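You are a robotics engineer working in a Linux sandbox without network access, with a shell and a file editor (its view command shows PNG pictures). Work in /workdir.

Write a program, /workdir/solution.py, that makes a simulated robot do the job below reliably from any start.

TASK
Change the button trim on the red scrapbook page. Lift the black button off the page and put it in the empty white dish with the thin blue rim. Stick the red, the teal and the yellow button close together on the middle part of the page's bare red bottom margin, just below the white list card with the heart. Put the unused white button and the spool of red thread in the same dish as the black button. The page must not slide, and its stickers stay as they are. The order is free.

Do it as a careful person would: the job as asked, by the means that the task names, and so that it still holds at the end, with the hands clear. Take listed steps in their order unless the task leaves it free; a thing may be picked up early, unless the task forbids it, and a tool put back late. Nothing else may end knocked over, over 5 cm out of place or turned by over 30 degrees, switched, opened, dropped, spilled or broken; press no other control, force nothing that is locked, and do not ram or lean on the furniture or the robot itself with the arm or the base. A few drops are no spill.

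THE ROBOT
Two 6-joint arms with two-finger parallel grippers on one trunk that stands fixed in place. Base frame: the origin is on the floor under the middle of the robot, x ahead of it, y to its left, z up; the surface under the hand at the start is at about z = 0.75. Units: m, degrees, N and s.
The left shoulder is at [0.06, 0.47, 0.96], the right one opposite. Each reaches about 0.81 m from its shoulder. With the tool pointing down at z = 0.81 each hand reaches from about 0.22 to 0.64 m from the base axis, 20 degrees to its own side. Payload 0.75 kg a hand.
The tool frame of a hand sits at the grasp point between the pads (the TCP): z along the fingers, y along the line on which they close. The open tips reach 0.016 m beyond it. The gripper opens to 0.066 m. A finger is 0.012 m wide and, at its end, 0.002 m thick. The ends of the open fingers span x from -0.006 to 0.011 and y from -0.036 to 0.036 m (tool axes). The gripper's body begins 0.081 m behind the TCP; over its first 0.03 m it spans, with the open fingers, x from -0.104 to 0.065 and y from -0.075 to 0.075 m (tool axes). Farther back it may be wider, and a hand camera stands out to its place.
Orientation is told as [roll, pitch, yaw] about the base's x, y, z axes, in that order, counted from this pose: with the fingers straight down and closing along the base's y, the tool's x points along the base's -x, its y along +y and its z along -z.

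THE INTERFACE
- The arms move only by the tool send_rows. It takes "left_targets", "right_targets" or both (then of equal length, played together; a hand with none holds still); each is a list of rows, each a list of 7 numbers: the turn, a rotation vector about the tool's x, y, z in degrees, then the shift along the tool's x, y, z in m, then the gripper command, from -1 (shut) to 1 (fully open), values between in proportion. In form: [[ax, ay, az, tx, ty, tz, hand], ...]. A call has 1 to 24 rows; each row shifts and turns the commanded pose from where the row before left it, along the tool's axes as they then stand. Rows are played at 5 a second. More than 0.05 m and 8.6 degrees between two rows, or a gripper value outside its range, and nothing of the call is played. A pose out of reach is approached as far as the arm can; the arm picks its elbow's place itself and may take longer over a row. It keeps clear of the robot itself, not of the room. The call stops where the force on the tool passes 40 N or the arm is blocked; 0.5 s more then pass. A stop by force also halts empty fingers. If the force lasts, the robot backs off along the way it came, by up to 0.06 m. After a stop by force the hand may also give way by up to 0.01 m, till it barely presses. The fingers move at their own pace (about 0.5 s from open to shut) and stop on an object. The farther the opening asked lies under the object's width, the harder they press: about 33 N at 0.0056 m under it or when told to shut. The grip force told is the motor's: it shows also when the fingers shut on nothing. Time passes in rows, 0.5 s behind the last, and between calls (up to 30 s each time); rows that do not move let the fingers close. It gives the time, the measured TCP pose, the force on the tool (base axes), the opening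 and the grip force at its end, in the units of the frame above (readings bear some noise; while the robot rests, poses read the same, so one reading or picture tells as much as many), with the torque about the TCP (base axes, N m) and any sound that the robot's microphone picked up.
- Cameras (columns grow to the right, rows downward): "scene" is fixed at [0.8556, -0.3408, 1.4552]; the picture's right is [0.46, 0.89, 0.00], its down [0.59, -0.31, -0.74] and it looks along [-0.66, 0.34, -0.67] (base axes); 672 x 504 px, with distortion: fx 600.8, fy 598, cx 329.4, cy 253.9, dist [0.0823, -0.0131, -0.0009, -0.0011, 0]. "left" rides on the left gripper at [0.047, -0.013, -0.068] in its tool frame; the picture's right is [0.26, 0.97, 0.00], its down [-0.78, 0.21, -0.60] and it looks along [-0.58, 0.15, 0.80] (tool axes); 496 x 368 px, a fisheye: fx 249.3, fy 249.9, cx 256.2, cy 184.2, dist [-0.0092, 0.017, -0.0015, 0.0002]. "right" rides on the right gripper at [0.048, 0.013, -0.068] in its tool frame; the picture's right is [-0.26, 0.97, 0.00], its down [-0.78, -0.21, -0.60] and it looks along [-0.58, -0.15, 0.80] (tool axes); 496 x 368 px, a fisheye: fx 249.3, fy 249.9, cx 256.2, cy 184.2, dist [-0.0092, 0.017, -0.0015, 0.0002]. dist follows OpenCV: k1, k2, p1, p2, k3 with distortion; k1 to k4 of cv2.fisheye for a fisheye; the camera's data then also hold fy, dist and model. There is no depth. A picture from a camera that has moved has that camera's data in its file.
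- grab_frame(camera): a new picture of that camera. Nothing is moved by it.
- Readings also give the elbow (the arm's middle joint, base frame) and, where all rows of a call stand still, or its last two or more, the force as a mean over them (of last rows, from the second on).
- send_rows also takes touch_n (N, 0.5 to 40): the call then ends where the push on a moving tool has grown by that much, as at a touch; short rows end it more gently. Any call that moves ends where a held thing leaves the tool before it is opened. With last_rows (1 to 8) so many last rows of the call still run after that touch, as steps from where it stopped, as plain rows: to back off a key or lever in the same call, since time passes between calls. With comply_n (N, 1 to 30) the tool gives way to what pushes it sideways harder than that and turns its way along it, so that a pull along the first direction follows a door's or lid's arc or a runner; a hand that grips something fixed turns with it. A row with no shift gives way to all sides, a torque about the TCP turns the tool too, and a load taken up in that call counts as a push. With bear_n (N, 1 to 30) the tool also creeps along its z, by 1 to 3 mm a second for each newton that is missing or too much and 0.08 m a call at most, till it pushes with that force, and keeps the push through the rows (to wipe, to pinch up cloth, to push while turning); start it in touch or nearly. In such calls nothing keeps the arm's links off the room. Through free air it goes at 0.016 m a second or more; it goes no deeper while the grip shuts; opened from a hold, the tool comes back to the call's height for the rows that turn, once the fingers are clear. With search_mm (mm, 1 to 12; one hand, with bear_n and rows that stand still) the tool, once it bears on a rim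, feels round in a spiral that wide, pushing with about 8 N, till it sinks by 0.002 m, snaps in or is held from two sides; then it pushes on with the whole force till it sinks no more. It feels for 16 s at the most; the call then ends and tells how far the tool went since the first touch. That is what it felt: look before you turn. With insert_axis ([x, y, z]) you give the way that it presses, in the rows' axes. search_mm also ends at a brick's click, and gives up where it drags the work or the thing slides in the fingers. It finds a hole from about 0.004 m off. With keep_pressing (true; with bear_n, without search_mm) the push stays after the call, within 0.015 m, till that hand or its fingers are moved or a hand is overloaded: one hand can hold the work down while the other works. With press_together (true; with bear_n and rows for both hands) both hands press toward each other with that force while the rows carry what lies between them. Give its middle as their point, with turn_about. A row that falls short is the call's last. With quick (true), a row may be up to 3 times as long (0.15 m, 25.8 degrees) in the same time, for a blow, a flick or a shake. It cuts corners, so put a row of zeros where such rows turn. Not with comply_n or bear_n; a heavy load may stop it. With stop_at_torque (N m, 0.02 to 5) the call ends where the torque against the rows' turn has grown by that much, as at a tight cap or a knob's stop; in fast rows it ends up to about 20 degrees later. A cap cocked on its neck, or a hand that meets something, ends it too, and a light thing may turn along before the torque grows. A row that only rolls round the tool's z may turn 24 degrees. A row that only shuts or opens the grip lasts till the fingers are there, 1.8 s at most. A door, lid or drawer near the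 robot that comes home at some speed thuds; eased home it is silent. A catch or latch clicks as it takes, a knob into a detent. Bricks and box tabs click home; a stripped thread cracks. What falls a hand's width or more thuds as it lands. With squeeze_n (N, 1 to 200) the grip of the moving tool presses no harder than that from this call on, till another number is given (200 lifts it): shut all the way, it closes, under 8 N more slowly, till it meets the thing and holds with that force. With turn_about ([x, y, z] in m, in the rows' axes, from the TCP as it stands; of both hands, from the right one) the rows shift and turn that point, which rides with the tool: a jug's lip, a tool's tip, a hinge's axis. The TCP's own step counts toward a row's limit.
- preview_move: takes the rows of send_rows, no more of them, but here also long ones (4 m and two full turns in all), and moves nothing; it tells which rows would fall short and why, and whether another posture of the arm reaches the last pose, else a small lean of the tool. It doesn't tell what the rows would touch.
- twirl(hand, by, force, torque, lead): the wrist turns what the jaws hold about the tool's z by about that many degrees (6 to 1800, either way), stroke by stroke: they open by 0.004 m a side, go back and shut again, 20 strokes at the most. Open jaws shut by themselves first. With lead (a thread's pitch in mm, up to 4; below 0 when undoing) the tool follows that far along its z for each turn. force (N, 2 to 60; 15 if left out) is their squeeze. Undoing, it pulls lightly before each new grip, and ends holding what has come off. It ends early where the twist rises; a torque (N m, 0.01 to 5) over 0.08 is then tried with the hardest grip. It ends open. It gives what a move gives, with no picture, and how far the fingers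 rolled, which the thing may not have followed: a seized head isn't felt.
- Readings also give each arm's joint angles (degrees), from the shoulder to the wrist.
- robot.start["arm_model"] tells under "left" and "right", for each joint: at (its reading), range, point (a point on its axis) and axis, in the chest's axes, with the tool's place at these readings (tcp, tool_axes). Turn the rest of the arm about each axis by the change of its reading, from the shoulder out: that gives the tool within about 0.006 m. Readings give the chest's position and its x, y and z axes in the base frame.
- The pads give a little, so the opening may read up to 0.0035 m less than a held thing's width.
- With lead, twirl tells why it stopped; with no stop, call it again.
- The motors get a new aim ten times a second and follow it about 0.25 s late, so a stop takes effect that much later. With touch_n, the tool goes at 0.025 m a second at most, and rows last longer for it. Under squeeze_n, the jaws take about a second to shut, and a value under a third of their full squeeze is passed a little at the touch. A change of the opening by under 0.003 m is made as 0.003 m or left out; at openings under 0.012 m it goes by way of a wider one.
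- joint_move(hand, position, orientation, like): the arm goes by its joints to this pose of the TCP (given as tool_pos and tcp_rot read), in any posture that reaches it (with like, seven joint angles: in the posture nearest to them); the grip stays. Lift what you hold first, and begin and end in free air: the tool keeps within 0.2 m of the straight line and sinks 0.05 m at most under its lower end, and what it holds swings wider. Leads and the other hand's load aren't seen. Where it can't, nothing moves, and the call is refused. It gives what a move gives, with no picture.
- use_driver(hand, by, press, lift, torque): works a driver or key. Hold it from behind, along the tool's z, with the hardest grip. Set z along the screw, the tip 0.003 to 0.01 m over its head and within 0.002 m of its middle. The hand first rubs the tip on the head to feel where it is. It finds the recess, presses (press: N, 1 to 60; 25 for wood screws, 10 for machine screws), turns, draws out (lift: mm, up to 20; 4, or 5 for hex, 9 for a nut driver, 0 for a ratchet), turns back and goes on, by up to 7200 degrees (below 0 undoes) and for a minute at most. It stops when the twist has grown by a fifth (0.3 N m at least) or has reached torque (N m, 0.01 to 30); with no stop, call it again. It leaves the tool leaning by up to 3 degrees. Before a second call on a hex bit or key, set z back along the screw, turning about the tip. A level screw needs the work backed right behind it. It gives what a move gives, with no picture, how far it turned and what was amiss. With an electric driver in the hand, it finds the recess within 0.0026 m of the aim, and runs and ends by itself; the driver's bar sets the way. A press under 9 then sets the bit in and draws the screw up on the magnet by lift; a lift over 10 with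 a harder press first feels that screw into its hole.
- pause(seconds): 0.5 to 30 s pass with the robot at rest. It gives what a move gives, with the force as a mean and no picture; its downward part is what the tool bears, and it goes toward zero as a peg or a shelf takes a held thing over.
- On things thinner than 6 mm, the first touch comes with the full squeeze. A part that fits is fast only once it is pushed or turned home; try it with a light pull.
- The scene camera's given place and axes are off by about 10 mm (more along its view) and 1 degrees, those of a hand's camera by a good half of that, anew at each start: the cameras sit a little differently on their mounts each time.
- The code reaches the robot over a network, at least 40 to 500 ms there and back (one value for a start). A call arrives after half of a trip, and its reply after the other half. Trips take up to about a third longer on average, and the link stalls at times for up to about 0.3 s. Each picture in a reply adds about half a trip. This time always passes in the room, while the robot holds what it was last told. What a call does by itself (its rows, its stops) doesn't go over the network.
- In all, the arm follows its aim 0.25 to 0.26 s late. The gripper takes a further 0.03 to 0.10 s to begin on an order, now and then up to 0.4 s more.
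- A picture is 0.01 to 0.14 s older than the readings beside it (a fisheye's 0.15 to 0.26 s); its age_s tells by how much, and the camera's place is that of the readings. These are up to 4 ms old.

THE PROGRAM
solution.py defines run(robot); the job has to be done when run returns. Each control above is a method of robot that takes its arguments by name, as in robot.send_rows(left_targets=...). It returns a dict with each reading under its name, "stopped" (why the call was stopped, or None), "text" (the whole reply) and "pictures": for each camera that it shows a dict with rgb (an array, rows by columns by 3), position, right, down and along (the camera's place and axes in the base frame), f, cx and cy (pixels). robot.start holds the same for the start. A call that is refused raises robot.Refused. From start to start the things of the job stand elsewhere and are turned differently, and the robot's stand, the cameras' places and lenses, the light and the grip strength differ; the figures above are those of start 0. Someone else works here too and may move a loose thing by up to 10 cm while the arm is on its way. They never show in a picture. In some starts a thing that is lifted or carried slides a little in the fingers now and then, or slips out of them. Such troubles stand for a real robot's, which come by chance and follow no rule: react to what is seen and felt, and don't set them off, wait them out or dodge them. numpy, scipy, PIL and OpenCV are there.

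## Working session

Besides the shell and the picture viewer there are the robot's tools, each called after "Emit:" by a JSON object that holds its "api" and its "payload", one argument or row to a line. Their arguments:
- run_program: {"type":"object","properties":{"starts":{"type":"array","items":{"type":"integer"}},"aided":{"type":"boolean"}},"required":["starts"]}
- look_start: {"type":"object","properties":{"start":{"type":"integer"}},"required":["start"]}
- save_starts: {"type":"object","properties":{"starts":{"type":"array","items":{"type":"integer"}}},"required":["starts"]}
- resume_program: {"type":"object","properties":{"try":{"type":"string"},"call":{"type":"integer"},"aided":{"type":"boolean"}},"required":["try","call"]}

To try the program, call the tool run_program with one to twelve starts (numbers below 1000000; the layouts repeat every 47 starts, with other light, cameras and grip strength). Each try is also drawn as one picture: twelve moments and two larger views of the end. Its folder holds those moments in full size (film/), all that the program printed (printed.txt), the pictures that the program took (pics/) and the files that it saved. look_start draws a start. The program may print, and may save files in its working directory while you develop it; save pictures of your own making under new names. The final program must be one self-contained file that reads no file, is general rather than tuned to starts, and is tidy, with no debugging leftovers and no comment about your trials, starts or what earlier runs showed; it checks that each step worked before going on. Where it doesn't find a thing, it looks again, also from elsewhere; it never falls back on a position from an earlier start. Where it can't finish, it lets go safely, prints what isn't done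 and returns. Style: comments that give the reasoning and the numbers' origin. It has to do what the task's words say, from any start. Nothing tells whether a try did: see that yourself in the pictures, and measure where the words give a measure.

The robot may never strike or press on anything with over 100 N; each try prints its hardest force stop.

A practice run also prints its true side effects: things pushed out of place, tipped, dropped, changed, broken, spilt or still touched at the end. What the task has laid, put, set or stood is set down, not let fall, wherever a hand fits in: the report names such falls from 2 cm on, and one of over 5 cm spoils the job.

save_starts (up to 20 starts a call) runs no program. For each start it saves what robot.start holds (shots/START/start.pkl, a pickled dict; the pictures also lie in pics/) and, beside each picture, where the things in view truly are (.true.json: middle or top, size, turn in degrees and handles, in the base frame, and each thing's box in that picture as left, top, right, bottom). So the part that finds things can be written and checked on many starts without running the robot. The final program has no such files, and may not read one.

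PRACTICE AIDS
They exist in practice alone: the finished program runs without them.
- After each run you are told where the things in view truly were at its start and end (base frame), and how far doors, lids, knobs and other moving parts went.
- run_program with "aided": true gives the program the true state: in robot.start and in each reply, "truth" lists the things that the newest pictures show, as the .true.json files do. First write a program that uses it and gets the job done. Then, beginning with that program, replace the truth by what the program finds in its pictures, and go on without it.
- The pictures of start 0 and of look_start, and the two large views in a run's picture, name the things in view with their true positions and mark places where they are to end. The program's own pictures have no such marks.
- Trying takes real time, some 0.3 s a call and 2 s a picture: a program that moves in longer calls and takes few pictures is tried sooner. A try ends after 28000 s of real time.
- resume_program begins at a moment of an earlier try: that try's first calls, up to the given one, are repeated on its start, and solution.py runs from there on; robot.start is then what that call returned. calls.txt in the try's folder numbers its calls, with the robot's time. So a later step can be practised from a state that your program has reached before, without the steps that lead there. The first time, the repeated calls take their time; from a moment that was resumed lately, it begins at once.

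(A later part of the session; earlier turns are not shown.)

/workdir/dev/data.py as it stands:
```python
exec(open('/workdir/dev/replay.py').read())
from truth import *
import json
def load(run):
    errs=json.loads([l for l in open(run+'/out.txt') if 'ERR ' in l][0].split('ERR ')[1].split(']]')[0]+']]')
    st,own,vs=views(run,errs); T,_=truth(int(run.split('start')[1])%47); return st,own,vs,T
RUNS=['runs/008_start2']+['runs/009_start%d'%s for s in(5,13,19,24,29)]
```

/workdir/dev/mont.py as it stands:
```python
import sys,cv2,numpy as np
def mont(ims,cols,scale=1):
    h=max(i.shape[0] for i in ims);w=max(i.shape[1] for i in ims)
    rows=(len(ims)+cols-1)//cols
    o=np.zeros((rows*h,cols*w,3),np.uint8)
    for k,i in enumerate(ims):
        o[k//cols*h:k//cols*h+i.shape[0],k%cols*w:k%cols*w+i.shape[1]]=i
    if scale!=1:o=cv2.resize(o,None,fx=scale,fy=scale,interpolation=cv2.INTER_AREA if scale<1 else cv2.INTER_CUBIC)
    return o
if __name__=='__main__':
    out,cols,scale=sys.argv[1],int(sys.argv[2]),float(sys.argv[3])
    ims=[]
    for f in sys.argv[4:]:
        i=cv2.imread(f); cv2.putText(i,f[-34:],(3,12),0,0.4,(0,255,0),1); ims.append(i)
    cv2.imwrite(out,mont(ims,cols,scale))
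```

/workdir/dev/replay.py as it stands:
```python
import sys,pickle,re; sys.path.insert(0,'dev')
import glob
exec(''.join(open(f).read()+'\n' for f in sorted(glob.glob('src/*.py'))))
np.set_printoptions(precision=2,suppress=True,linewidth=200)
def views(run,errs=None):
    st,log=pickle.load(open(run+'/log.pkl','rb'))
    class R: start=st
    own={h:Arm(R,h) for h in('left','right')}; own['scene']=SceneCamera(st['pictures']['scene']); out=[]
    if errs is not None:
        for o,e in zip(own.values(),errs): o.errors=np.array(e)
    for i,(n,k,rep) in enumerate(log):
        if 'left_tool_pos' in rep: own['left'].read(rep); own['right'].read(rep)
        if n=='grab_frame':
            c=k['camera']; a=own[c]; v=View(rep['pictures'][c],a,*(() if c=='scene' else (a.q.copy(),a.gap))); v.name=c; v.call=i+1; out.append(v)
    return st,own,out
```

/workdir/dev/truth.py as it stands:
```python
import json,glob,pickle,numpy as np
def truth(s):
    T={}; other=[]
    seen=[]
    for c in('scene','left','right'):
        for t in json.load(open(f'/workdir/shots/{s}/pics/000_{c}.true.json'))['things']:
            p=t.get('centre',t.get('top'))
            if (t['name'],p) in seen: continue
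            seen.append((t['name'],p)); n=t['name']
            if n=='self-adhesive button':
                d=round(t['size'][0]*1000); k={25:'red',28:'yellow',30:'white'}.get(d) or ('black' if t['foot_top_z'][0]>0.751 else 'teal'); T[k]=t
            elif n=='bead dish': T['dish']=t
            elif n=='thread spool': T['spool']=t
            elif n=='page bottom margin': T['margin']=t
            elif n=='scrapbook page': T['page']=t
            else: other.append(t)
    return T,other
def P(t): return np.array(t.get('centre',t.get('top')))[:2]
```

Emit:
{"api": "run_program", "payload": {
  "starts": [37,38,39,40,41,42,43,44,45,46]
}}

```text
start 37: the program ran to its end; ended at 604 s after 320 calls; force stops 0; side effects: none; picture: runs/042_start37/film.png
truly, at the start (base frame, m): self-adhesive button middle [0.571, 0.125, 0.754], turned -70.0 degrees; bead dish middle [0.318, 0.096, 0.762], turned 51.0 degrees; self-adhesive button middle [0.367, 0.344, 0.753], turned 131.0 degrees; page bottom margin top [0.518, 0.104, 0.75], turned -95.0 degrees; self-adhesive button middle [0.412, 0.257, 0.753], turned 99.0 degrees; self-adhesive button middle [0.411, -0.041, 0.753], turned 157.0 degrees; self-adhesive button middle [0.394, -0.201, 0.753], turned 37.0 degrees; thread spool middle [0.206, -0.048, 0.771], turned 36.0 degrees; short piece of twine middle [0.591, 0.137, 0.753]; film strip paper middle [0.543, 0.39, 0.75], its own corners [[0.516, 0.398, 0.75], [0.527, 0.366, 0.75], [0.57, 0.381, 0.75], [0.56, 0.413, 0.75]], 100% lying open; heart sticker middle [0.603, 0.1, 0.752], turned -90.0 degrees; paper camera middle [0.543, 0.412, 0.752], its own corners [[0.525, 0.434, 0.752], [0.514, 0.408, 0.752], [0.561, 0.389, 0.752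], [0.572, 0.415, 0.753]], 100% lying open; black paper offcut middle [0.516, 0.436, 0.75], its own corners [[0.475, 0.442, 0.75], [0.508, 0.401, 0.75], [0.554, 0.425, 0.75], [0.526, 0.477, 0.75]], 100% lying open; paper clock face middle [0.545, 0.416, 0.751], its own corners [[0.531, 0.429, 0.751], [0.531, 0.401, 0.751], [0.56, 0.402, 0.752], [0.56, 0.431, 0.752]], 100% lying open; paper pennant middle [0.546, 0.417, 0.752], its own corners [[0.533, 0.417, 0.752], [0.533, 0.415, 0.752], [0.564, 0.405, 0.753], [0.554, 0.431, 0.752]], 100% lying open; small paper flag middle [0.524, 0.443, 0.752], its own corners [[0.52, 0.44, 0.752], [0.52, 0.439, 0.752], [0.528, 0.436, 0.752], [0.527, 0.457, 0.752]], 100% lying open
truly, at the end (base frame, m): self-adhesive button middle [0.337, 0.109, 0.76], turned 177.0 degrees; bead dish middle [0.318, 0.096, 0.762], turned 51.0 degrees; self-adhesive button middle [0.524, 0.137, 0.753], turned 130.0 degrees; page bottom margin top [0.518, 0.104, 0.75], turned -95.0 degrees; self-adhesive button middle [0.52, 0.078, 0.753], turned 94.0 degrees; self-adhesive button middle [0.521, 0.105, 0.753], turned 174.0 degrees; self-adhesive button middle [0.33, 0.081, 0.761], turned 57.0 degrees; thread spool middle [0.306, 0.107, 0.779], turned -28.0 degrees; paper word strip middle [0.51, 0.464, 0.751], its own corners [[0.508, 0.478, 0.751], [0.507, 0.45, 0.751], [0.512, 0.449, 0.751], [0.513, 0.478, 0.751]], 100% lying open; black paper offcut middle [0.516, 0.436, 0.75], its own corners [[0.475, 0.442, 0.75], [0.508, 0.401, 0.75], [0.554, 0.425, 0.75], [0.526, 0.477, 0.75]], 100% lying open; paper label middle [0.519, 0.458, 0.752], its own corners [[0.519, 0.472, 0.752], [0.514, 0.445, 0.752], [0.519, 0.443, 0.752], [0.524, 0.471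, 0.752]], 100% lying open; small paper flag middle [0.524, 0.443, 0.752], its own corners [[0.52, 0.44, 0.752], [0.52, 0.439, 0.752], [0.528, 0.436, 0.752], [0.527, 0.457, 0.752]], 100% lying open; paper camera middle [0.543, 0.412, 0.752], its own corners [[0.525, 0.434, 0.752], [0.514, 0.408, 0.752], [0.561, 0.389, 0.752], [0.572, 0.415, 0.753]], 100% lying open; white tape roll middle [0.545, 0.468, 0.757], turned -90.0 degrees; starry paper card middle [0.538, 0.476, 0.751], its own corners [[0.517, 0.511, 0.751], [0.513, 0.436, 0.751], [0.56, 0.441, 0.752], [0.562, 0.516, 0.752]], 100% lying open; seat ticket middle [0.542, 0.461, 0.752], its own corners [[0.53, 0.483, 0.752], [0.536, 0.436, 0.752], [0.552, 0.439, 0.752], [0.551, 0.486, 0.752]], 100% lying open
the teal button is not where it seemed to be
The job is done.

start 38: the program ran to its end; ended at 488 s after 275 calls; force stops 0; side effects: none; picture: runs/042_start38/film.png
truly, at the start (base frame, m): self-adhesive button middle [0.571, 0.025, 0.754], turned -70.0 degrees; bead dish middle [0.251, 0.023, 0.762], turned -139.0 degrees; self-adhesive button middle [0.323, 0.242, 0.753], turned -85.0 degrees; page bottom margin top [0.518, 0.005, 0.75], turned -95.0 degrees; self-adhesive button middle [0.352, 0.18, 0.753], turned 80.0 degrees; self-adhesive button middle [0.358, -0.226, 0.753], turned -148.0 degrees; self-adhesive button middle [0.39, -0.347, 0.753], turned -3.0 degrees; thread spool middle [0.28, -0.118, 0.771], turned -174.0 degrees; ticket booth sticker middle [0.633, -0.131, 0.756], turned -90.0 degrees; long piece of twine middle [0.628, -0.08, 0.755]; scrapbook page middle [0.646, -0.02, 0.752], turned -95.0 degrees; heart sticker middle [0.603, 0.0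, 0.752], turned -90.0 degrees; film strip paper middle [0.543, 0.29, 0.75], its own corners [[0.516, 0.298, 0.75], [0.527, 0.266, 0.75], [0.57, 0.281, 0.75], [0.56, 0.314, 0.75]], 100% lying open; short piece of twine middle [0.591, 0.037, 0.753]; black paper offcut middle [0.516, 0.336, 0.75], its own corners [[0.475, 0.343, 0.75], [0.508, 0.301, 0.75], [0.554, 0.325, 0.75], [0.526, 0.377, 0.75]], 100% lying open; paper camera middle [0.543, 0.312, 0.752], its own corners [[0.525, 0.334, 0.752], [0.514, 0.308, 0.752], [0.561, 0.29, 0.752], [0.572, 0.315, 0.753]], 100% lying open
truly, at the end (base frame, m): self-adhesive button middle [0.268, 0.038, 0.76], turned -180.0 degrees; bead dish middle [0.251, 0.023, 0.762], turned -139.0 degrees; self-adhesive button middle [0.521, 0.034, 0.753], turned -71.0 degrees; page bottom margin top [0.518, 0.004, 0.75], turned -95.0 degrees; self-adhesive button middle [0.518, -0.026, 0.753], turned 118.0 degrees; self-adhesive button middle [0.518, 0.004, 0.753], turned 177.0 degrees; self-adhesive button middle [0.268, 0.013, 0.762], turned 36.0 degrees; thread spool middle [0.236, 0.032, 0.779], turned -174.0 degrees; card strip middle [0.53, -0.615, 0.75], turned -93.0 degrees
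The job is done.

start 39: the program ran to its end; ended at 424 s after 274 calls; force stops 0; side effects: none; picture: runs/042_start39/film.png
truly, at the start (base frame, m): self-adhesive button middle [0.521, 0.125, 0.754], turned -70.0 degrees; bead dish middle [0.247, 0.123, 0.762], turned -64.0 degrees; self-adhesive button middle [0.243, 0.249, 0.753], turned 126.0 degrees; page bottom margin top [0.468, 0.104, 0.75], turned -95.0 degrees; self-adhesive button middle [0.324, 0.201, 0.753], turned 56.0 degrees; self-adhesive button middle [0.307, 0.006, 0.753], turned -104.0 degrees; self-adhesive button middle [0.339, -0.156, 0.753], turned 36.0 degrees; thread spool middle [0.247, -0.062, 0.771], turned -63.0 degrees; ticket booth sticker middle [0.583, -0.031, 0.756], turned -90.0 degrees; long piece of twine middle [0.578, 0.019, 0.755]; short piece of twine middle [0.541, 0.137, 0.753]; scrapbook page middle [0.596, 0.08, 0.752], turned -95.0 degrees; heart sticker middle [0.553, 0.1, 0.752], turned -90.0 degrees; film strip paper middle [0.493, 0.39, 0.75], its own corners [[0.466, 0.398, 0.75], [0.477, 0.366, 0.75], [0.52, 0.381, 0.75], [0.51, 0.413, 0.75]], 100% lying open; paper camera middle [0.493, 0.412, 0.752], its own corners [[0.475, 0.434, 0.752], [0.464, 0.408, 0.752], [0.511, 0.389, 0.752], [0.522, 0.415, 0.753]], 100% lying open; paper pennant middle [0.496, 0.417, 0.752], its own corners [[0.483, 0.417, 0.752], [0.483, 0.415, 0.752], [0.514, 0.405, 0.753], [0.504, 0.431, 0.752]], 100% lying open
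truly, at the end (base frame, m): self-adhesive button middle [0.267, 0.135, 0.76], turned 167.0 degrees; bead dish middle [0.248, 0.123, 0.762], turned -64.0 degrees; self-adhesive button middle [0.47, 0.138, 0.753], turned 146.0 degrees; page bottom margin top [0.468, 0.104, 0.75], turned -95.0 degrees; self-adhesive button middle [0.467, 0.078, 0.753], turned 76.0 degrees; self-adhesive button middle [0.469, 0.106, 0.753], turned -79.0 degrees; self-adhesive button middle [0.261, 0.109, 0.761], turned 47.0 degrees; thread spool middle [0.232, 0.129, 0.779], turned -57.0 degrees; black paper offcut middle [0.466, 0.436, 0.75], its own corners [[0.425, 0.442, 0.75], [0.458, 0.401, 0.75], [0.504, 0.425, 0.75], [0.476, 0.477, 0.75]], 100% lying open; white tape roll middle [0.495, 0.468, 0.757], turned -90.0 degrees; paper camera middle [0.493, 0.412, 0.752], its own corners [[0.475, 0.434, 0.752], [0.464, 0.408, 0.752], [0.511, 0.389, 0.752], [0.522, 0.415, 0.753]], 100% lying open; paper clock face middle [0.495, 0.416, 0.751], its own corners [[0.481, 0.429, 0.751], [0.481, 0.401, 0.751], [0.51, 0.402, 0.752], [0.51, 0.431, 0.752]], 100% lying open; card strip middle [0.48, -0.515, 0.75], turned -93.0 degrees; film strip paper middle [0.493, 0.39, 0.75], its own corners [[0.466, 0.398, 0.75], [0.477, 0.366, 0.75], [0.52, 0.381, 0.75], [0.51, 0.413, 0.75]], 100% lying open; paper pennant middle [0.496, 0.417, 0.752], its own corners [[0.483, 0.417, 0.752], [0.483, 0.415, 0.752], [0.514, 0.405, 0.753], [0.504, 0.431, 0.752]], 100% lying open; sheet of clear wrapping film middle [0.517, 0.455, 0.751], its own corners [[0.468, 0.533, 0.75], [0.449, 0.394, 0.75], [0.566, 0.375, 0.752], [0.584, 0.52, 0.753]], 100% lying open
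the teal button is not held: the fingers are 0 mm apart
The job is done.

start 40: the program ran to its end; ended at 627 s after 404 calls; force stops 0; side effects: none; picture: runs/042_start40/film.png
truly, at the start (base frame, m): self-adhesive button middle [0.563, -0.174, 0.754], turned -115.0 degrees; bead dish middle [0.329, 0.06, 0.762], turned 61.0 degrees; self-adhesive button middle [0.372, 0.163, 0.753], turned -169.0 degrees; page bottom margin top [0.511, -0.151, 0.75], turned -140.0 degrees; self-adhesive button middle [0.54, 0.043, 0.753], turned 137.0 degrees; self-adhesive button middle [0.354, -0.15, 0.753], turned 133.0 degrees; self-adhesive button middle [0.33, -0.2, 0.753], turned -141.0 degrees; thread spool middle [0.323, -0.114, 0.771], turned -11.0 degrees; ticket booth sticker middle [0.496, -0.328, 0.756], turned -135.0 degrees; long piece of twine middle [0.529, -0.289, 0.755]; scrapbook page middle [0.584, -0.259, 0.752], turned -140.0 degrees; heart sticker middle [0.567, -0.214, 0.752], turned -135.0 degrees; short piece of twine middle [0.585, -0.18, 0.753]; star sticker middle [0.709, -0.285, 0.753], turned -135.0 degrees; card middle [0.375, -0.559, 0.75], turned -131.0 degrees; fairground print paper scrap middle [0.692, -0.479, 0.75], its own corners [[0.711, -0.418, 0.75], [0.637, -0.513, 0.75], [0.672, -0.541, 0.75], [0.746, -0.446, 0.75]], 100% lying open
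truly, at the end (base frame, m): self-adhesive button middle [0.347, 0.076, 0.762], turned -77.0 degrees; bead dish middle [0.329, 0.06, 0.762], turned 61.0 degrees; self-adhesive button middle [0.535, -0.132, 0.753], turned -153.0 degrees; page bottom margin top [0.511, -0.151, 0.75], turned -140.0 degrees; self-adhesive button middle [0.492, -0.172, 0.753], turned 106.0 degrees; self-adhesive button middle [0.515, -0.153, 0.753], turned 110.0 degrees; self-adhesive button middle [0.345, 0.049, 0.761], turned -123.0 degrees; thread spool middle [0.316, 0.074, 0.779], turned -13.0 degrees; card middle [0.375, -0.559, 0.75], turned -131.0 degrees; ticket booth sticker middle [0.496, -0.328, 0.756], turned -135.0 degrees; card middle [0.286, -0.64, 0.75], turned -140.0 degrees; long piece of twine middle [0.529, -0.289, 0.755]; scrapbook page middle [0.584, -0.259, 0.752], turned -140.0 degrees; press crank middle [0.294, -0.782, 0.868], turned to 0.0 degrees (shut 0.0, open 360.0); card strip middle [0.184, -0.7, 0.75], turned -133.0 degrees; heart sticker middle [0.567, -0.214, 0.752], turned -135.0 degrees
truly, parts that move: press crank turns from 0 (shut) to 360 (open) degrees: 0 at the start, 0 to 0 on the way, 0 at the end
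the red button has been moved
The job is done.

start 41: the program ran to its end; ended at 547 s after 312 calls; force stops 0; side effects: none; picture: runs/042_start41/film.png
truly, at the start (base frame, m): self-adhesive button middle [0.621, 0.075, 0.754], turned -70.0 degrees; bead dish middle [0.301, 0.034, 0.762], turned 16.0 degrees; self-adhesive button middle [0.262, 0.242, 0.753], turned 88.0 degrees; page bottom margin top [0.568, 0.054, 0.75], turned -95.0 degrees; self-adhesive button middle [0.48, 0.221, 0.753], turned -106.0 degrees; self-adhesive button middle [0.43, -0.049, 0.753], turned 133.0 degrees; self-adhesive button middle [0.439, -0.224, 0.753], turned 48.0 degrees; thread spool middle [0.37, -0.216, 0.771], turned -165.0 degrees; ticket booth sticker middle [0.683, -0.081, 0.756], turned -90.0 degrees; long piece of twine middle [0.678, -0.031, 0.755]; scrapbook page middle [0.696, 0.03, 0.752], turned -95.0 degrees; heart sticker middle [0.653, 0.05, 0.752], turned -90.0 degrees; short piece of twine middle [0.641, 0.087, 0.753]; film strip paper middle [0.593, 0.339, 0.75], its own corners [[0.566, 0.348, 0.75], [0.577, 0.316, 0.75], [0.62, 0.331, 0.75], [0.61, 0.363, 0.75]], 100% lying open; black paper offcut middle [0.566, 0.386, 0.75], its own corners [[0.525, 0.392, 0.75], [0.558, 0.351, 0.75], [0.604, 0.375, 0.75], [0.576, 0.427, 0.75]], 100% lying open; paper camera middle [0.593, 0.362, 0.752], its own corners [[0.575, 0.384, 0.752], [0.564, 0.358, 0.752], [0.611, 0.339, 0.752], [0.622, 0.365, 0.753]], 100% lying open
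truly, at the end (base frame, m): self-adhesive button middle [0.319, 0.049, 0.76], turned 180.0 degrees; bead dish middle [0.301, 0.034, 0.762], turned 16.0 degrees; self-adhesive button middle [0.572, 0.09, 0.753], turned 121.0 degrees; page bottom margin top [0.568, 0.054, 0.75], turned -95.0 degrees; self-adhesive button middle [0.568, 0.03, 0.753], turned -80.0 degrees; self-adhesive button middle [0.57, 0.058, 0.753], turned 160.0 degrees; self-adhesive button middle [0.317, 0.022, 0.761], turned 80.0 degrees; thread spool middle [0.286, 0.044, 0.779], turned -147.0 degrees; white tape roll middle [0.595, 0.418, 0.757], turned -90.0 degrees; film strip paper middle [0.593, 0.339, 0.75], its own corners [[0.566, 0.348, 0.75], [0.577, 0.316, 0.75], [0.62, 0.331, 0.75], [0.61, 0.363, 0.75]], 100% lying open; card strip middle [0.58, -0.565, 0.75], turned -93.0 degrees; sheet of clear wrapping film middle [0.617, 0.405, 0.751], its own corners [[0.568, 0.483, 0.75], [0.549, 0.344, 0.75], [0.666, 0.325, 0.752], [0.684, 0.47, 0.753]], 100% lying open; backing card middle [0.619, 0.402, 0.752], its own corners [[0.572, 0.473, 0.751], [0.558, 0.345, 0.751], [0.664, 0.33, 0.753], [0.681, 0.46, 0.754]], 100% lying open
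the teal button has been moved
The job is done.

start 42: the program ran to its end; ended at 421 s after 244 calls; force stops 0; side effects: none; picture: runs/042_start42/film.png
truly, at the start (base frame, m): self-adhesive button middle [0.521, 0.075, 0.754], turned -70.0 degrees; bead dish middle [0.257, 0.069, 0.762], turned 0.0 degrees; self-adhesive button middle [0.259, 0.327, 0.753], turned -80.0 degrees; page bottom margin top [0.468, 0.054, 0.75], turned -95.0 degrees; self-adhesive button middle [0.32, 0.272, 0.753], turned 58.0 degrees; self-adhesive button middle [0.323, 0.024, 0.753], turned -39.0 degrees; self-adhesive button middle [0.31, -0.212, 0.753], turned -178.0 degrees; thread spool middle [0.33, -0.148, 0.771], turned 165.0 degrees; film strip paper middle [0.493, 0.34, 0.75], its own corners [[0.466, 0.348, 0.75], [0.477, 0.316, 0.75], [0.52, 0.331, 0.75], [0.51, 0.363, 0.75]], 100% lying open; paper camera middle [0.493, 0.362, 0.752], its own corners [[0.475, 0.384, 0.752], [0.464, 0.358, 0.752], [0.511, 0.339, 0.752], [0.522, 0.365, 0.753]], 100% lying open; paper clock face middle [0.495, 0.366, 0.751], its own corners [[0.481, 0.379, 0.751], [0.481, 0.351, 0.751], [0.51, 0.352, 0.752], [0.51, 0.381, 0.752]], 100% lying open; paper pennant middle [0.496, 0.367, 0.752], its own corners [[0.483, 0.367, 0.752], [0.483, 0.365, 0.752], [0.514, 0.355, 0.753], [0.504, 0.381, 0.752]], 100% lying open; black paper offcut middle [0.466, 0.386, 0.75], its own corners [[0.425, 0.392, 0.75], [0.458, 0.351, 0.75], [0.504, 0.375, 0.75], [0.476, 0.427, 0.75]], 100% lying open; small paper flag middle [0.474, 0.393, 0.752], its own corners [[0.47, 0.39, 0.752], [0.47, 0.389, 0.752], [0.478, 0.386, 0.752], [0.477, 0.407, 0.752]], 100% lying open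; paper label middle [0.469, 0.408, 0.752], its own corners [[0.469, 0.422, 0.752], [0.464, 0.395, 0.752], [0.469, 0.393, 0.752], [0.474, 0.421, 0.752]], 100% lying open; paper film frame middle [0.532, 0.356, 0.753], its own corners [[0.517, 0.361, 0.752], [0.521, 0.344, 0.752], [0.546, 0.351, 0.753], [0.542, 0.369, 0.753]], 100% lying open
truly, at the end (base frame, m): self-adhesive button middle [0.275, 0.084, 0.76], turned 176.0 degrees; bead dish middle [0.257, 0.069, 0.762], turned 0.0 degrees; self-adhesive button middle [0.472, 0.084, 0.753], turned -54.0 degrees; page bottom margin top [0.468, 0.053, 0.75], turned -95.0 degrees; self-adhesive button middle [0.467, 0.025, 0.753], turned 74.0 degrees; self-adhesive button middle [0.471, 0.054, 0.753], turned -107.0 degrees; self-adhesive button middle [0.271, 0.055, 0.761], turned -173.0 degrees; thread spool middle [0.241, 0.079, 0.779], turned 176.0 degrees; paper word strip middle [0.46, 0.414, 0.751], its own corners [[0.458, 0.428, 0.751], [0.457, 0.4, 0.751], [0.462, 0.399, 0.751], [0.463, 0.428, 0.751]], 100% lying open; paper label middle [0.469, 0.408, 0.752], its own corners [[0.469, 0.422, 0.752], [0.464, 0.395, 0.752], [0.469, 0.393, 0.752], [0.474, 0.421, 0.752]], 100% lying open; black paper offcut middle [0.466, 0.386, 0.75], its own corners [[0.425, 0.392, 0.75], [0.458, 0.351, 0.75], [0.504, 0.375, 0.75], [0.476, 0.427, 0.75]], 100% lying open; small paper flag middle [0.474, 0.393, 0.752], its own corners [[0.47, 0.39, 0.752], [0.47, 0.389, 0.752], [0.478, 0.386, 0.752], [0.477, 0.407, 0.752]], 100% lying open; white tape roll middle [0.495, 0.418, 0.757], turned -90.0 degrees; starry paper card middle [0.488, 0.426, 0.751], its own corners [[0.467, 0.461, 0.751], [0.463, 0.386, 0.751], [0.51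, 0.391, 0.752], [0.512, 0.466, 0.752]], 100% lying open; seat ticket middle [0.492, 0.411, 0.752], its own corners [[0.48, 0.433, 0.752], [0.486, 0.386, 0.752], [0.502, 0.389, 0.752], [0.501, 0.436, 0.752]], 100% lying open; paper ticket middle [0.495, 0.419, 0.752], its own corners [[0.476, 0.427, 0.752], [0.496, 0.397, 0.752], [0.514, 0.41, 0.753], [0.494, 0.44, 0.752]], 100% lying open
The job is done.

start 43: the program ran to its end; ended at 1156 s after 647 calls; force stops 0; side effects: none; picture: runs/042_start43/film.png
truly, at the start (base frame, m): self-adhesive button middle [0.571, 0.025, 0.754], turned -70.0 degrees; bead dish middle [0.394, 0.103, 0.762], turned -63.0 degrees; self-adhesive button middle [0.248, 0.107, 0.753], turned -31.0 degrees; page bottom margin top [0.518, 0.005, 0.75], turned -95.0 degrees; self-adhesive button middle [0.283, 0.055, 0.753], turned 138.0 degrees; self-adhesive button middle [0.394, -0.138, 0.753], turned -114.0 degrees; self-adhesive button middle [0.283, -0.265, 0.753], turned 52.0 degrees; thread spool middle [0.272, -0.162, 0.771], turned 21.0 degrees; short piece of twine middle [0.591, 0.037, 0.753]; film strip paper middle [0.543, 0.29, 0.75], its own corners [[0.516, 0.298, 0.75], [0.527, 0.266, 0.75], [0.57, 0.281, 0.75], [0.56, 0.314, 0.75]], 100% lying open; paper camera middle [0.543, 0.312, 0.752], its own corners [[0.525, 0.334, 0.752], [0.514, 0.308, 0.752], [0.561, 0.29, 0.752], [0.572, 0.315, 0.753]], 100% lying open; black paper offcut middle [0.516, 0.336, 0.75], its own corners [[0.475, 0.343, 0.75], [0.508, 0.301, 0.75], [0.554, 0.325, 0.75], [0.526, 0.377, 0.75]], 100% lying open; heart sticker middle [0.603, 0.0, 0.752], turned -90.0 degrees; paper pennant middle [0.546, 0.317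, 0.752], its own corners [[0.533, 0.317, 0.752], [0.533, 0.315, 0.752], [0.563, 0.305, 0.753], [0.554, 0.331, 0.752]], 100% lying open; paper label middle [0.519, 0.358, 0.752], its own corners [[0.519, 0.372, 0.752], [0.514, 0.345, 0.752], [0.519, 0.343, 0.752], [0.524, 0.371, 0.752]], 100% lying open; paper word strip middle [0.51, 0.364, 0.751], its own corners [[0.508, 0.378, 0.751], [0.507, 0.35, 0.751], [0.512, 0.349, 0.751], [0.513, 0.378, 0.751]], 100% lying open
truly, at the end (base frame, m): self-adhesive button middle [0.4, 0.132, 0.76], turned -178.0 degrees; bead dish middle [0.381, 0.119, 0.762], turned -65.0 degrees; self-adhesive button middle [0.521, 0.033, 0.753], turned 14.0 degrees; page bottom margin top [0.518, 0.005, 0.75], turned -95.0 degrees; self-adhesive button middle [0.518, -0.025, 0.753], turned 104.0 degrees; self-adhesive button middle [0.52, 0.003, 0.753], turned -149.0 degrees; self-adhesive button middle [0.393, 0.042, 0.765], turned 7.0 degrees; thread spool middle [0.371, 0.126, 0.779], turned 15.0 degrees; paper word strip middle [0.51, 0.364, 0.751], its own corners [[0.508, 0.378, 0.751], [0.507, 0.35, 0.751], [0.512, 0.349, 0.751], [0.513, 0.378, 0.751]], 100% lying open; paper label middle [0.519, 0.358, 0.752], its own corners [[0.519, 0.372, 0.752], [0.514, 0.345, 0.752], [0.519, 0.343, 0.752], [0.524, 0.371, 0.752]], 100% lying open; black paper offcut middle [0.516, 0.336, 0.75], its own corners [[0.475, 0.343, 0.75], [0.508, 0.301, 0.75], [0.554, 0.325, 0.75], [0.526, 0.377, 0.75]], 100% lying open; starry paper card middle [0.538, 0.376, 0.751], its own corners [[0.517, 0.411, 0.751], [0.512, 0.336, 0.751], [0.56, 0.341, 0.752], [0.562, 0.416, 0.752]], 100% lying open; white tape roll middle [0.544, 0.368, 0.757], turned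 -90.0 degrees; seat ticket middle [0.542, 0.361, 0.752], its own corners [[0.53, 0.383, 0.752], [0.535, 0.336, 0.752], [0.552, 0.339, 0.752], [0.551, 0.386, 0.752]], 100% lying open; paper ticket middle [0.545, 0.369, 0.752], its own corners [[0.526, 0.377, 0.752], [0.545, 0.347, 0.752], [0.564, 0.36, 0.753], [0.544, 0.39, 0.752]], 100% lying open; paper camera middle [0.543, 0.312, 0.752], its own corners [[0.525, 0.334, 0.752], [0.514, 0.308, 0.752], [0.561, 0.29, 0.752], [0.572, 0.315, 0.753]], 100% lying open
the red button does not show between the fingers
the white button is not held: the fingers are 0 mm apart
the white button is not to be seen
the spool is not where it seemed to be
the white button is not to be seen
the white button is not to be seen
Not done: white button.

start 44: the program ran to its end; ended at 516 s after 313 calls; force stops 0; side effects: none; picture: runs/042_start44/film.png
truly, at the start (base frame, m): self-adhesive button middle [0.621, 0.075, 0.754], turned -70.0 degrees; bead dish middle [0.333, -0.041, 0.762], turned 109.0 degrees; self-adhesive button middle [0.26, 0.18, 0.753], turned -82.0 degrees; page bottom margin top [0.568, 0.054, 0.75], turned -95.0 degrees; self-adhesive button middle [0.442, 0.226, 0.753], turned 101.0 degrees; self-adhesive button middle [0.431, 0.024, 0.753], turned 2.0 degrees; self-adhesive button middle [0.433, -0.264, 0.753], turned 86.0 degrees; thread spool middle [0.356, -0.161, 0.771], turned 155.0 degrees; short piece of twine middle [0.641, 0.087, 0.753]; film strip paper middle [0.593, 0.339, 0.75], its own corners [[0.566, 0.348, 0.75], [0.577, 0.316, 0.75], [0.62, 0.331, 0.75], [0.61, 0.363, 0.75]], 100% lying open; black paper offcut middle [0.566, 0.386, 0.75], its own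 corners [[0.525, 0.392, 0.75], [0.558, 0.351, 0.75], [0.604, 0.375, 0.75], [0.576, 0.427, 0.75]], 100% lying open; paper camera middle [0.593, 0.362, 0.752], its own corners [[0.575, 0.384, 0.752], [0.564, 0.358, 0.752], [0.611, 0.339, 0.752], [0.622, 0.365, 0.753]], 100% lying open; ticket booth sticker middle [0.683, -0.081, 0.756], turned -90.0 degrees
truly, at the end (base frame, m): self-adhesive button middle [0.35, -0.026, 0.76], turned 151.0 degrees; bead dish middle [0.333, -0.041, 0.762], turned 109.0 degrees; self-adhesive button middle [0.573, 0.087, 0.753], turned -39.0 degrees; page bottom margin top [0.569, 0.057, 0.75], turned -96.0 degrees; self-adhesive button middle [0.568, 0.028, 0.753], turned 141.0 degrees; self-adhesive button middle [0.571, 0.057, 0.753], turned 13.0 degrees; self-adhesive button middle [0.348, -0.053, 0.761], turned 122.0 degrees; thread spool middle [0.317, -0.035, 0.779], turned -179.0 degrees; black paper offcut middle [0.566, 0.386, 0.75], its own corners [[0.525, 0.392, 0.75], [0.558, 0.351, 0.75], [0.604, 0.375, 0.75], [0.576, 0.427, 0.75]], 100% lying open; white tape roll middle [0.595, 0.418, 0.757], turned -90.0 degrees; paper camera middle [0.593, 0.362, 0.752], its own corners [[0.575, 0.384, 0.752], [0.564, 0.358, 0.752], [0.611, 0.339, 0.752], [0.622, 0.365, 0.753]], 100% lying open; paper clock face middle [0.595, 0.366, 0.751], its own corners [[0.581, 0.379, 0.751], [0.581, 0.351, 0.751], [0.61, 0.352, 0.752], [0.61, 0.381, 0.752]], 100% lying open; paper pennant middle [0.596, 0.367, 0.752], its own corners [[0.583, 0.367, 0.752], [0.583, 0.365, 0.752], [0.614, 0.355, 0.753], [0.604, 0.381, 0.752]], 100% lying open; film strip paper middle [0.593, 0.339, 0.75], its own corners [[0.566, 0.348, 0.75], [0.577, 0.316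, 0.75], [0.62, 0.331, 0.75], [0.61, 0.363, 0.75]], 100% lying open; sheet of clear wrapping film middle [0.617, 0.405, 0.751], its own corners [[0.568, 0.483, 0.75], [0.549, 0.344, 0.75], [0.666, 0.325, 0.752], [0.684, 0.47, 0.753]], 100% lying open; backing card middle [0.619, 0.402, 0.752], its own corners [[0.572, 0.473, 0.751], [0.558, 0.345, 0.751], [0.664, 0.33, 0.753], [0.681, 0.46, 0.754]], 100% lying open
the yellow button has been moved
the teal button is not held: the fingers are 0 mm apart
The job is done.

start 45: the program ran to its end; ended at 401 s after 249 calls; force stops 0; side effects: none; picture: runs/042_start45/film.png
truly, at the start (base frame, m): self-adhesive button middle [0.571, 0.075, 0.754], turned -70.0 degrees; bead dish middle [0.265, 0.009, 0.762], turned 65.0 degrees; self-adhesive button middle [0.299, 0.151, 0.753], turned -70.0 degrees; page bottom margin top [0.518, 0.054, 0.75], turned -95.0 degrees; self-adhesive button middle [0.354, 0.137, 0.753], turned 64.0 degrees; self-adhesive button middle [0.37, -0.045, 0.753], turned -173.0 degrees; self-adhesive button middle [0.386, -0.128, 0.753], turned 95.0 degrees; thread spool middle [0.238, -0.195, 0.771], turned -47.0 degrees; film strip paper middle [0.543, 0.34, 0.75], its own corners [[0.516, 0.348, 0.75], [0.527, 0.316, 0.75], [0.57, 0.331, 0.75], [0.56, 0.363, 0.75]], 100% lying open; short piece of twine middle [0.591, 0.087, 0.753]; black paper offcut middle [0.516, 0.386, 0.75], its own corners [[0.475, 0.392, 0.75], [0.508, 0.351, 0.75], [0.554, 0.375, 0.75], [0.526, 0.427, 0.75]], 100% lying open; paper camera middle [0.543, 0.362, 0.752], its own corners [[0.525, 0.384, 0.752], [0.514, 0.358, 0.752], [0.561, 0.339, 0.752], [0.572, 0.365, 0.753]],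 100% lying open; paper pennant middle [0.546, 0.367, 0.752], its own corners [[0.533, 0.367, 0.752], [0.533, 0.365, 0.752], [0.564, 0.355, 0.753], [0.554, 0.381, 0.752]], 100% lying open; paper word strip middle [0.51, 0.414, 0.751], its own corners [[0.508, 0.428, 0.751], [0.507, 0.4, 0.751], [0.512, 0.399, 0.751], [0.513, 0.428, 0.751]], 100% lying open; paper label middle [0.519, 0.408, 0.752], its own corners [[0.519, 0.422, 0.752], [0.514, 0.395, 0.752], [0.519, 0.393, 0.752], [0.524, 0.421, 0.752]], 100% lying open; heart sticker middle [0.603, 0.05, 0.752], turned -90.0 degrees
truly, at the end (base frame, m): self-adhesive button middle [0.284, 0.023, 0.76], turned 178.0 degrees; bead dish middle [0.265, 0.009, 0.762], turned 65.0 degrees; self-adhesive button middle [0.523, 0.089, 0.753], turned -56.0 degrees; page bottom margin top [0.518, 0.055, 0.75], turned -95.0 degrees; self-adhesive button middle [0.518, 0.029, 0.753], turned 89.0 degrees; self-adhesive button middle [0.52, 0.058, 0.753], turned -157.0 degrees; self-adhesive button middle [0.281, -0.002, 0.762], turned 119.0 degrees; thread spool middle [0.251, 0.019, 0.779], turned -53.0 degrees; paper word strip middle [0.51, 0.414, 0.751], its own corners [[0.508, 0.428, 0.751], [0.507, 0.4, 0.751], [0.512, 0.399, 0.751], [0.513, 0.428, 0.751]], 100% lying open; paper label middle [0.519, 0.408, 0.752], its own corners [[0.519, 0.422, 0.752], [0.514, 0.395, 0.752], [0.519, 0.393, 0.752], [0.524, 0.421, 0.752]], 100% lying open; black paper offcut middle [0.516, 0.386, 0.75], its own corners [[0.475, 0.392, 0.75], [0.508, 0.351, 0.75], [0.554, 0.375, 0.75], [0.526, 0.427, 0.75]], 100% lying open; starry paper card middle [0.538, 0.426, 0.751], its own corners [[0.517, 0.461, 0.751], [0.513, 0.386, 0.751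], [0.56, 0.391, 0.752], [0.562, 0.466, 0.752]], 100% lying open; white tape roll middle [0.545, 0.418, 0.757], turned -90.0 degrees; seat ticket middle [0.542, 0.411, 0.752], its own corners [[0.53, 0.433, 0.752], [0.536, 0.386, 0.752], [0.552, 0.389, 0.752], [0.551, 0.436, 0.752]], 100% lying open; paper ticket middle [0.545, 0.419, 0.752], its own corners [[0.526, 0.427, 0.752], [0.546, 0.397, 0.752], [0.564, 0.41, 0.753], [0.544, 0.44, 0.752]], 100% lying open; paper camera middle [0.543, 0.362, 0.752], its own corners [[0.525, 0.384, 0.752], [0.514, 0.358, 0.752], [0.561, 0.339, 0.752], [0.572, 0.365, 0.753]], 100% lying open
The job is done.

start 46: the program ran to its end; ended at 377 s after 237 calls; force stops 0; side effects: none; picture: runs/042_start46/film.png
truly, at the start (base frame, m): self-adhesive button middle [0.571, 0.125, 0.754], turned -70.0 degrees; bead dish middle [0.234, 0.067, 0.762], turned 108.0 degrees; self-adhesive button middle [0.297, 0.178, 0.753], turned 46.0 degrees; page bottom margin top [0.518, 0.105, 0.75], turned -95.0 degrees; self-adhesive button middle [0.411, 0.151, 0.753], turned -123.0 degrees; self-adhesive button middle [0.373, 0.002, 0.753], turned -11.0 degrees; self-adhesive button middle [0.336, -0.188, 0.753], turned 178.0 degrees; thread spool middle [0.315, -0.094, 0.771], turned 118.0 degrees; card strip middle [0.53, -0.515, 0.75], turned -93.0 degrees; punch lever middle [0.625, -0.62, 0.808], turned to -14.0 degrees (shut -14.0, open 0.0); short piece of twine middle [0.591, 0.137, 0.753]; punch ram middle [0.62, -0.62, 0.788], slid to 0.0122 (shut -0.001, open 0.014); heart sticker middle [0.603, 0.1, 0.752], turned -90.0 degrees; circle punch middle [0.608, -0.62, 0.775], turned -90.0 degrees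; film strip paper middle [0.543, 0.39, 0.75], its own corners [[0.516, 0.398, 0.75], [0.527, 0.366, 0.75], [0.57, 0.381, 0.75], [0.56, 0.414, 0.75]], 100% lying open; card strip middle [0.675, -0.515, 0.75], turned -88.0 degrees
truly, at the end (base frame, m): self-adhesive button middle [0.253, 0.079, 0.76], turned 173.0 degrees; bead dish middle [0.234, 0.067, 0.762], turned 107.0 degrees; self-adhesive button middle [0.52, 0.136, 0.753], turned 62.0 degrees; page bottom margin top [0.518, 0.104, 0.75], turned -95.0 degrees; self-adhesive button middle [0.518, 0.078, 0.753], turned -109.0 degrees; self-adhesive button middle [0.522, 0.106, 0.753], turned 11.0 degrees; self-adhesive button middle [0.249, 0.053, 0.761], turned -169.0 degrees; thread spool middle [0.218, 0.074, 0.779], turned 140.0 degrees; paper word strip middle [0.51, 0.464, 0.751], its own corners [[0.508, 0.478, 0.751], [0.507, 0.45, 0.751], [0.512, 0.449, 0.751], [0.513, 0.478, 0.751]], 100% lying open; black paper offcut middle [0.516, 0.436, 0.75], its own corners [[0.475, 0.443, 0.75], [0.508, 0.401, 0.75], [0.554, 0.425, 0.75], [0.526, 0.477, 0.75]], 100% lying open; paper label middle [0.519, 0.458, 0.752], its own corners [[0.519, 0.472, 0.752], [0.514, 0.445, 0.752], [0.519, 0.443, 0.752], [0.524, 0.471, 0.752]], 100% lying open; paper camera middle [0.543, 0.412, 0.752], its own corners [[0.525, 0.434, 0.752], [0.514, 0.408, 0.752], [0.561, 0.39, 0.752], [0.572, 0.415, 0.753]], 100% lying open; white tape roll middle [0.544, 0.468, 0.757], turned -90.0 degrees; starry paper card middle [0.538, 0.476, 0.751], its own corners [[0.517, 0.511, 0.751], [0.512, 0.436, 0.751], [0.56, 0.441, 0.752], [0.562, 0.516, 0.752]], 100% lying open; seat ticket middle [0.542, 0.461, 0.752], its own corners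 [[0.53, 0.483, 0.752], [0.535, 0.436, 0.752], [0.552, 0.439, 0.752], [0.551, 0.486, 0.752]], 100% lying open; paper clock face middle [0.545, 0.416, 0.751], its own corners [[0.531, 0.43, 0.751], [0.531, 0.401, 0.751], [0.56, 0.402, 0.752], [0.56, 0.431, 0.752]], 100% lying open
truly, parts that move: punch lever turns from -14 (shut) to 0 (open) degrees: -14 at the start, -14 to -14 on the way, -14 at the end; punch ram slides from -1 (shut) to 14 (open) mm: 12.2 at the start, 12.2 to 12.2 on the way, 12.2 at the end
The job is done.
```

```bash
cd /workdir; ls runs/042_start43 | head; ls runs/042_start43/pics | wc -l; ls runs/042_start43/pics | grep png | tr '\n' ' '; head -c 1500 runs/042_start43/calls.txt; cat dev/show.py
```

```text
calls.txt
film
film.png
pics
printed.txt
solution.py
508
000_left.png 000_right.png 000_scene.png 007_scene.png 008_left.png 011_left.png 013_left.png 016_left.png 018_left.png 021_left.png 024_right.png 026_right.png 029_right.png 031_right.png 034_right.png 036_right.png 039_right.png 041_right.png 051_right.png 057_right.png 060_right.png 071_right.png 075_left.png 086_left.png 089_left.png 091_left.png 097_left.png 102_left.png 104_left.png 106_left.png 114_left.png 118_left.png 133_left.png 137_left.png 144_left.png 150_left.png 152_left.png 162_left.png 164_left.png 172_left.png 176_right.png 178_right.png 184_right.png 192_right.png 194_right.png 202_right.png 204_right.png 210_right.png 218_left.png 220_left.png 224_left.png 231_left.png 243_left.png 247_left.png 254_left.png 258_left.png 262_left.png 266_left.png 278_left.png 282_left.png 294_left.png 302_left.png 304_left.png 313_left.png 316_right.png 319_right.png 321_right.png 327_right.png 338_left.png 340_left.png 342_left.png 343_scene.png 345_left.png 346_scene.png 348_left.png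 349_scene.png 351_left.png 352_scene.png 354_left.png 355_scene.png 357_left.png 358_scene.png 361_right.png 362_scene.png 364_right.png 365_scene.png 367_right.png 368_scene.png 370_right.png 371_scene.png 373_right.png 374_scene.png 394_left.png 396_left.png 398_left.png 400_left.png 401_scene.png 403_left.png 404_scene.png 406_left.png 407_scene.png 409_left.png 410_scene.png 412_left.png 413_scene.png 415_left.png 416_scene.png 419_right.png 420_scene.png 422_right.png 423_scene.png 425_right.png 426_scene.png 428_right.png 429_scene.png 431_right.png 432_scene.png 436_left.png 440_right.png 445_left.png 447_left.png 455_left.png 462_left.png 464_left.png 477_left.png 479_left.png 481_left.png 483_left.png 485_left.png 486_scene.png 488_left.png 489_scene.png 491_left.png 492_scene.png 494_left.png 495_scene.png 497_left.png 498_scene.png 500_left.png 501_scene.png 504_right.png 505_scene.png 507_right.png 508_scene.png 510_right.png 511_scene.png 513_right.png 514_scene.png 516_right.png 517_scene.png 519_right.png 522_left.png 524_left.png 526_left.png 527_scene.png 529_left.png 530_scene.png 532_left.png 533_scene.png 535_left.png 536_scene.png 538_left.png 539_scene.png 541_left.png 542_scene.png 545_right.png 546_scene.png 548_right.png 549_scene.png 551_right.png 552_scene.png 554_right.png 555_scene.png 557_right.png 558_scene.png 561_left.png 563_left.png 565_left.png 567_left.png 568_scene.png 570_left.png 571_scene.png 573_left.png 574_scene.png 576_left.png 577_scene.png 579_left.png 580_scene.png 582_left.png 583_scene.png 586_right.png 587_scene.png 589_right.png 590_scene.png 592_right.png 593_scene.png 595_right.png 596_scene.png 598_right.png 600_right.png 602_right.png 604_right.png 605_scene.png 607_right.png 610_left.png 612_left.png 614_left.png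 615_scene.png 617_left.png 618_scene.png 620_left.png 621_scene.png 623_left.png 624_scene.png 626_left.png 627_scene.png 629_left.png 630_scene.png 633_right.png 634_scene.png 636_right.png 637_scene.png 639_right.png 640_scene.png 642_right.png 643_scene.png 645_right.png 646_scene.png 649_left.png 651_left.png 653_left.png 655_left.png 656_scene.png 658_left.png 659_scene.png 661_left.png 662_scene.png 664_left.png 665_scene.png 667_left.png 668_scene.png 670_left.png 671_scene.png 674_right.png 675_scene.png 677_right.png 678_scene.png 680_right.png 681_scene.png 683_right.png 684_scene.png 686_right.png 687_scene.png 689_right.png 1 3.3 s send_rows
2 6.6 s send_rows
3 10.0 s send_rows
4 13.2 s send_rows
5 13.4 s grab_frame
6 14.7 s grab_frame
7 18.8 s send_rows
8 18.9 s grab_frame
9 22.1 s send_rows
10 22.2 s grab_frame
11 25.1 s send_rows
12 25.2 s grab_frame
13 27.7 s send_rows
14 27.9 s grab_frame
15 31.0 s send_rows
16 31.1 s grab_frame
17 37.2 s send_rows
18 37.3 s grab_frame
19 41.3 s send_rows
20 41.4 s grab_frame
21 44.5 s send_rows
22 44.6 s grab_frame
23 47.5 s send_rows
24 47.7 s grab_frame
25 50.2 s send_rows
26 50.3 s grab_frame
27 53.4 s send_rows
28 53.5 s grab_frame
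29 83.3 s send_rows
30 83.4 s grab_frame
31 85.5 s send_rows
32 85.6 s grab_frame
33 87.3 s send_rows
34 90.0 s send_rows
35 92.6 s send_rows
36 94.2 s send_rows
37 95.3 s send_rows
38 96.3 s send_rows
39 97.1 s send_rows
40 97.2 s grab_frame
41 98.8 s send_rows
42 100.2 s send_rows
43 101.5 s send_rows
44 105.2 s send_rows
45 105.3 s grab_frame
46 107.3 s send_rows
47 107.4 s grab_frame
48 108.6 s send_rows
49 110.6 s send_rows
50 111.7 s send_rows
51 112.7 s send_rows
52 113.5 s send_rows
53 114.8 s send_rows
54 116.4 s send_rows
55 117.5 s send_rows
56 118.8 s send_rows
57 118.9 s grab_frame
58 124.6 s send_rows
59 130.1 s send_rows
60 130.2 s grab_frame
61 132.4 s send_rows
62 133.4 s send_rows
63 137.1 s send_rows
64 138.9 s send_rows
65 139.9 s send_rows
66 141.0 s send_rows
67 142.2 s send_rows
68 143.4 s send_rows
69 143.6 s grab_frame
70 147.9 s send_rows
71 148.0 s grab_frame
72 150.2 s send_rows
73 150.3 s grab_frexec(open('dev/data.py').read())
from mont import mont
run=sys.argv[1]; st,own,vs,T=load(run); ims=[]
for c in sys.argv[3:]:
    v=[v for v in vs if v.call==int(c)][0]; im=np.uint8(v.rgb[...,::-1]).copy(); cv2.putText(im,c,(5,15),0,0.5,(0,255,0),1); ims.append(im)
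cv2.imwrite('pics/show.png',mont(ims,int(sys.argv[2])))
```

View /workdir/runs/042_start43/film.png

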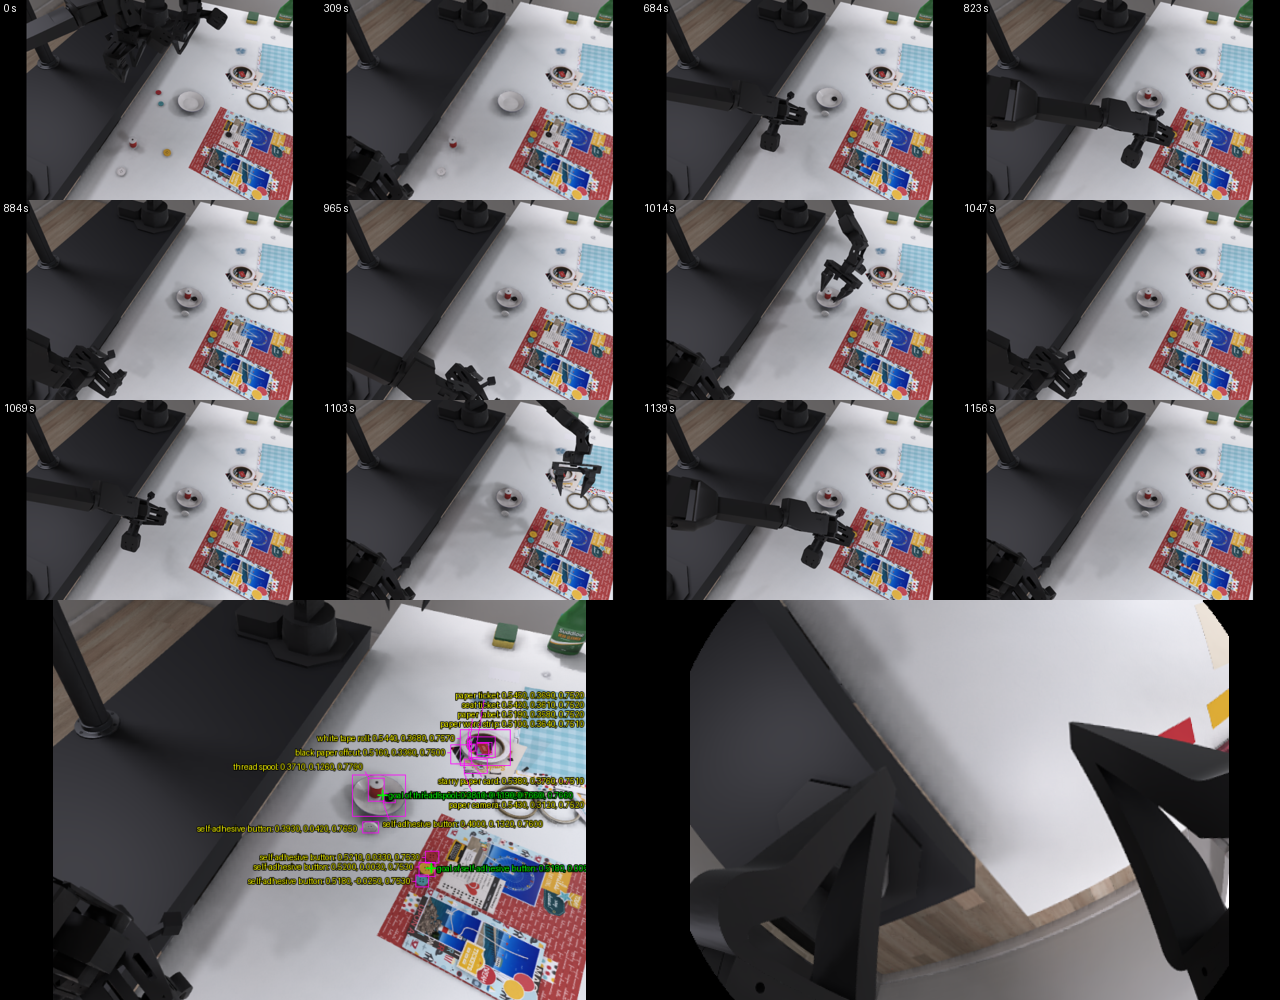

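```bash
cd /workdir; cat > dev/showp.py <<'E'
import sys,glob,cv2,numpy as np
sys.path.insert(0,'dev')
from mont import mont
ims=[]
for c in sys.argv[3:]:
    f=glob.glob('%s/pics/%03d_*.png'%(sys.argv[1],int(c)))[0]; im=cv2.imread(f); im=cv2.resize(im,(496,368)); cv2.putText(im,f.split('/')[-1],(5,15),0,0.5,(0,255,0),1); ims.append(im)
cv2.imwrite('pics/show.png',mont(ims,int(sys.argv[2])))
E
python3 dev/showp.py runs/042_start43 3 338 340 342 354 357 370 394 396 398; cat runs/042_start43/pics/338_left.json; cat dev/data.py | head -40
```

```text
{"position": [0.4159, 0.0877, 0.9172], "right": [-0.9633, -0.2302, 0.138], "down": [-0.2248, 0.973, 0.054], "along": [-0.1467, 0.0211, -0.989], "f": 249.3, "cx": 256.2, "cy": 184.2, "fy": 249.9, "dist": [-0.0092, 0.017, -0.0015, 0.0002], "model": "fisheye", "age_s": 0.177}exec(open('/workdir/dev/replay.py').read())
from truth import *
import json
def load(run):
    errs=json.loads([l for l in open(run+'/out.txt') if 'ERR ' in l][0].split('ERR ')[1].split(']]')[0]+']]')
    st,own,vs=views(run,errs); T,_=truth(int(run.split('start')[1])%47); return st,own,vs,T
RUNS=['runs/008_start2']+['runs/009_start%d'%s for s in(5,13,19,24,29)]
```

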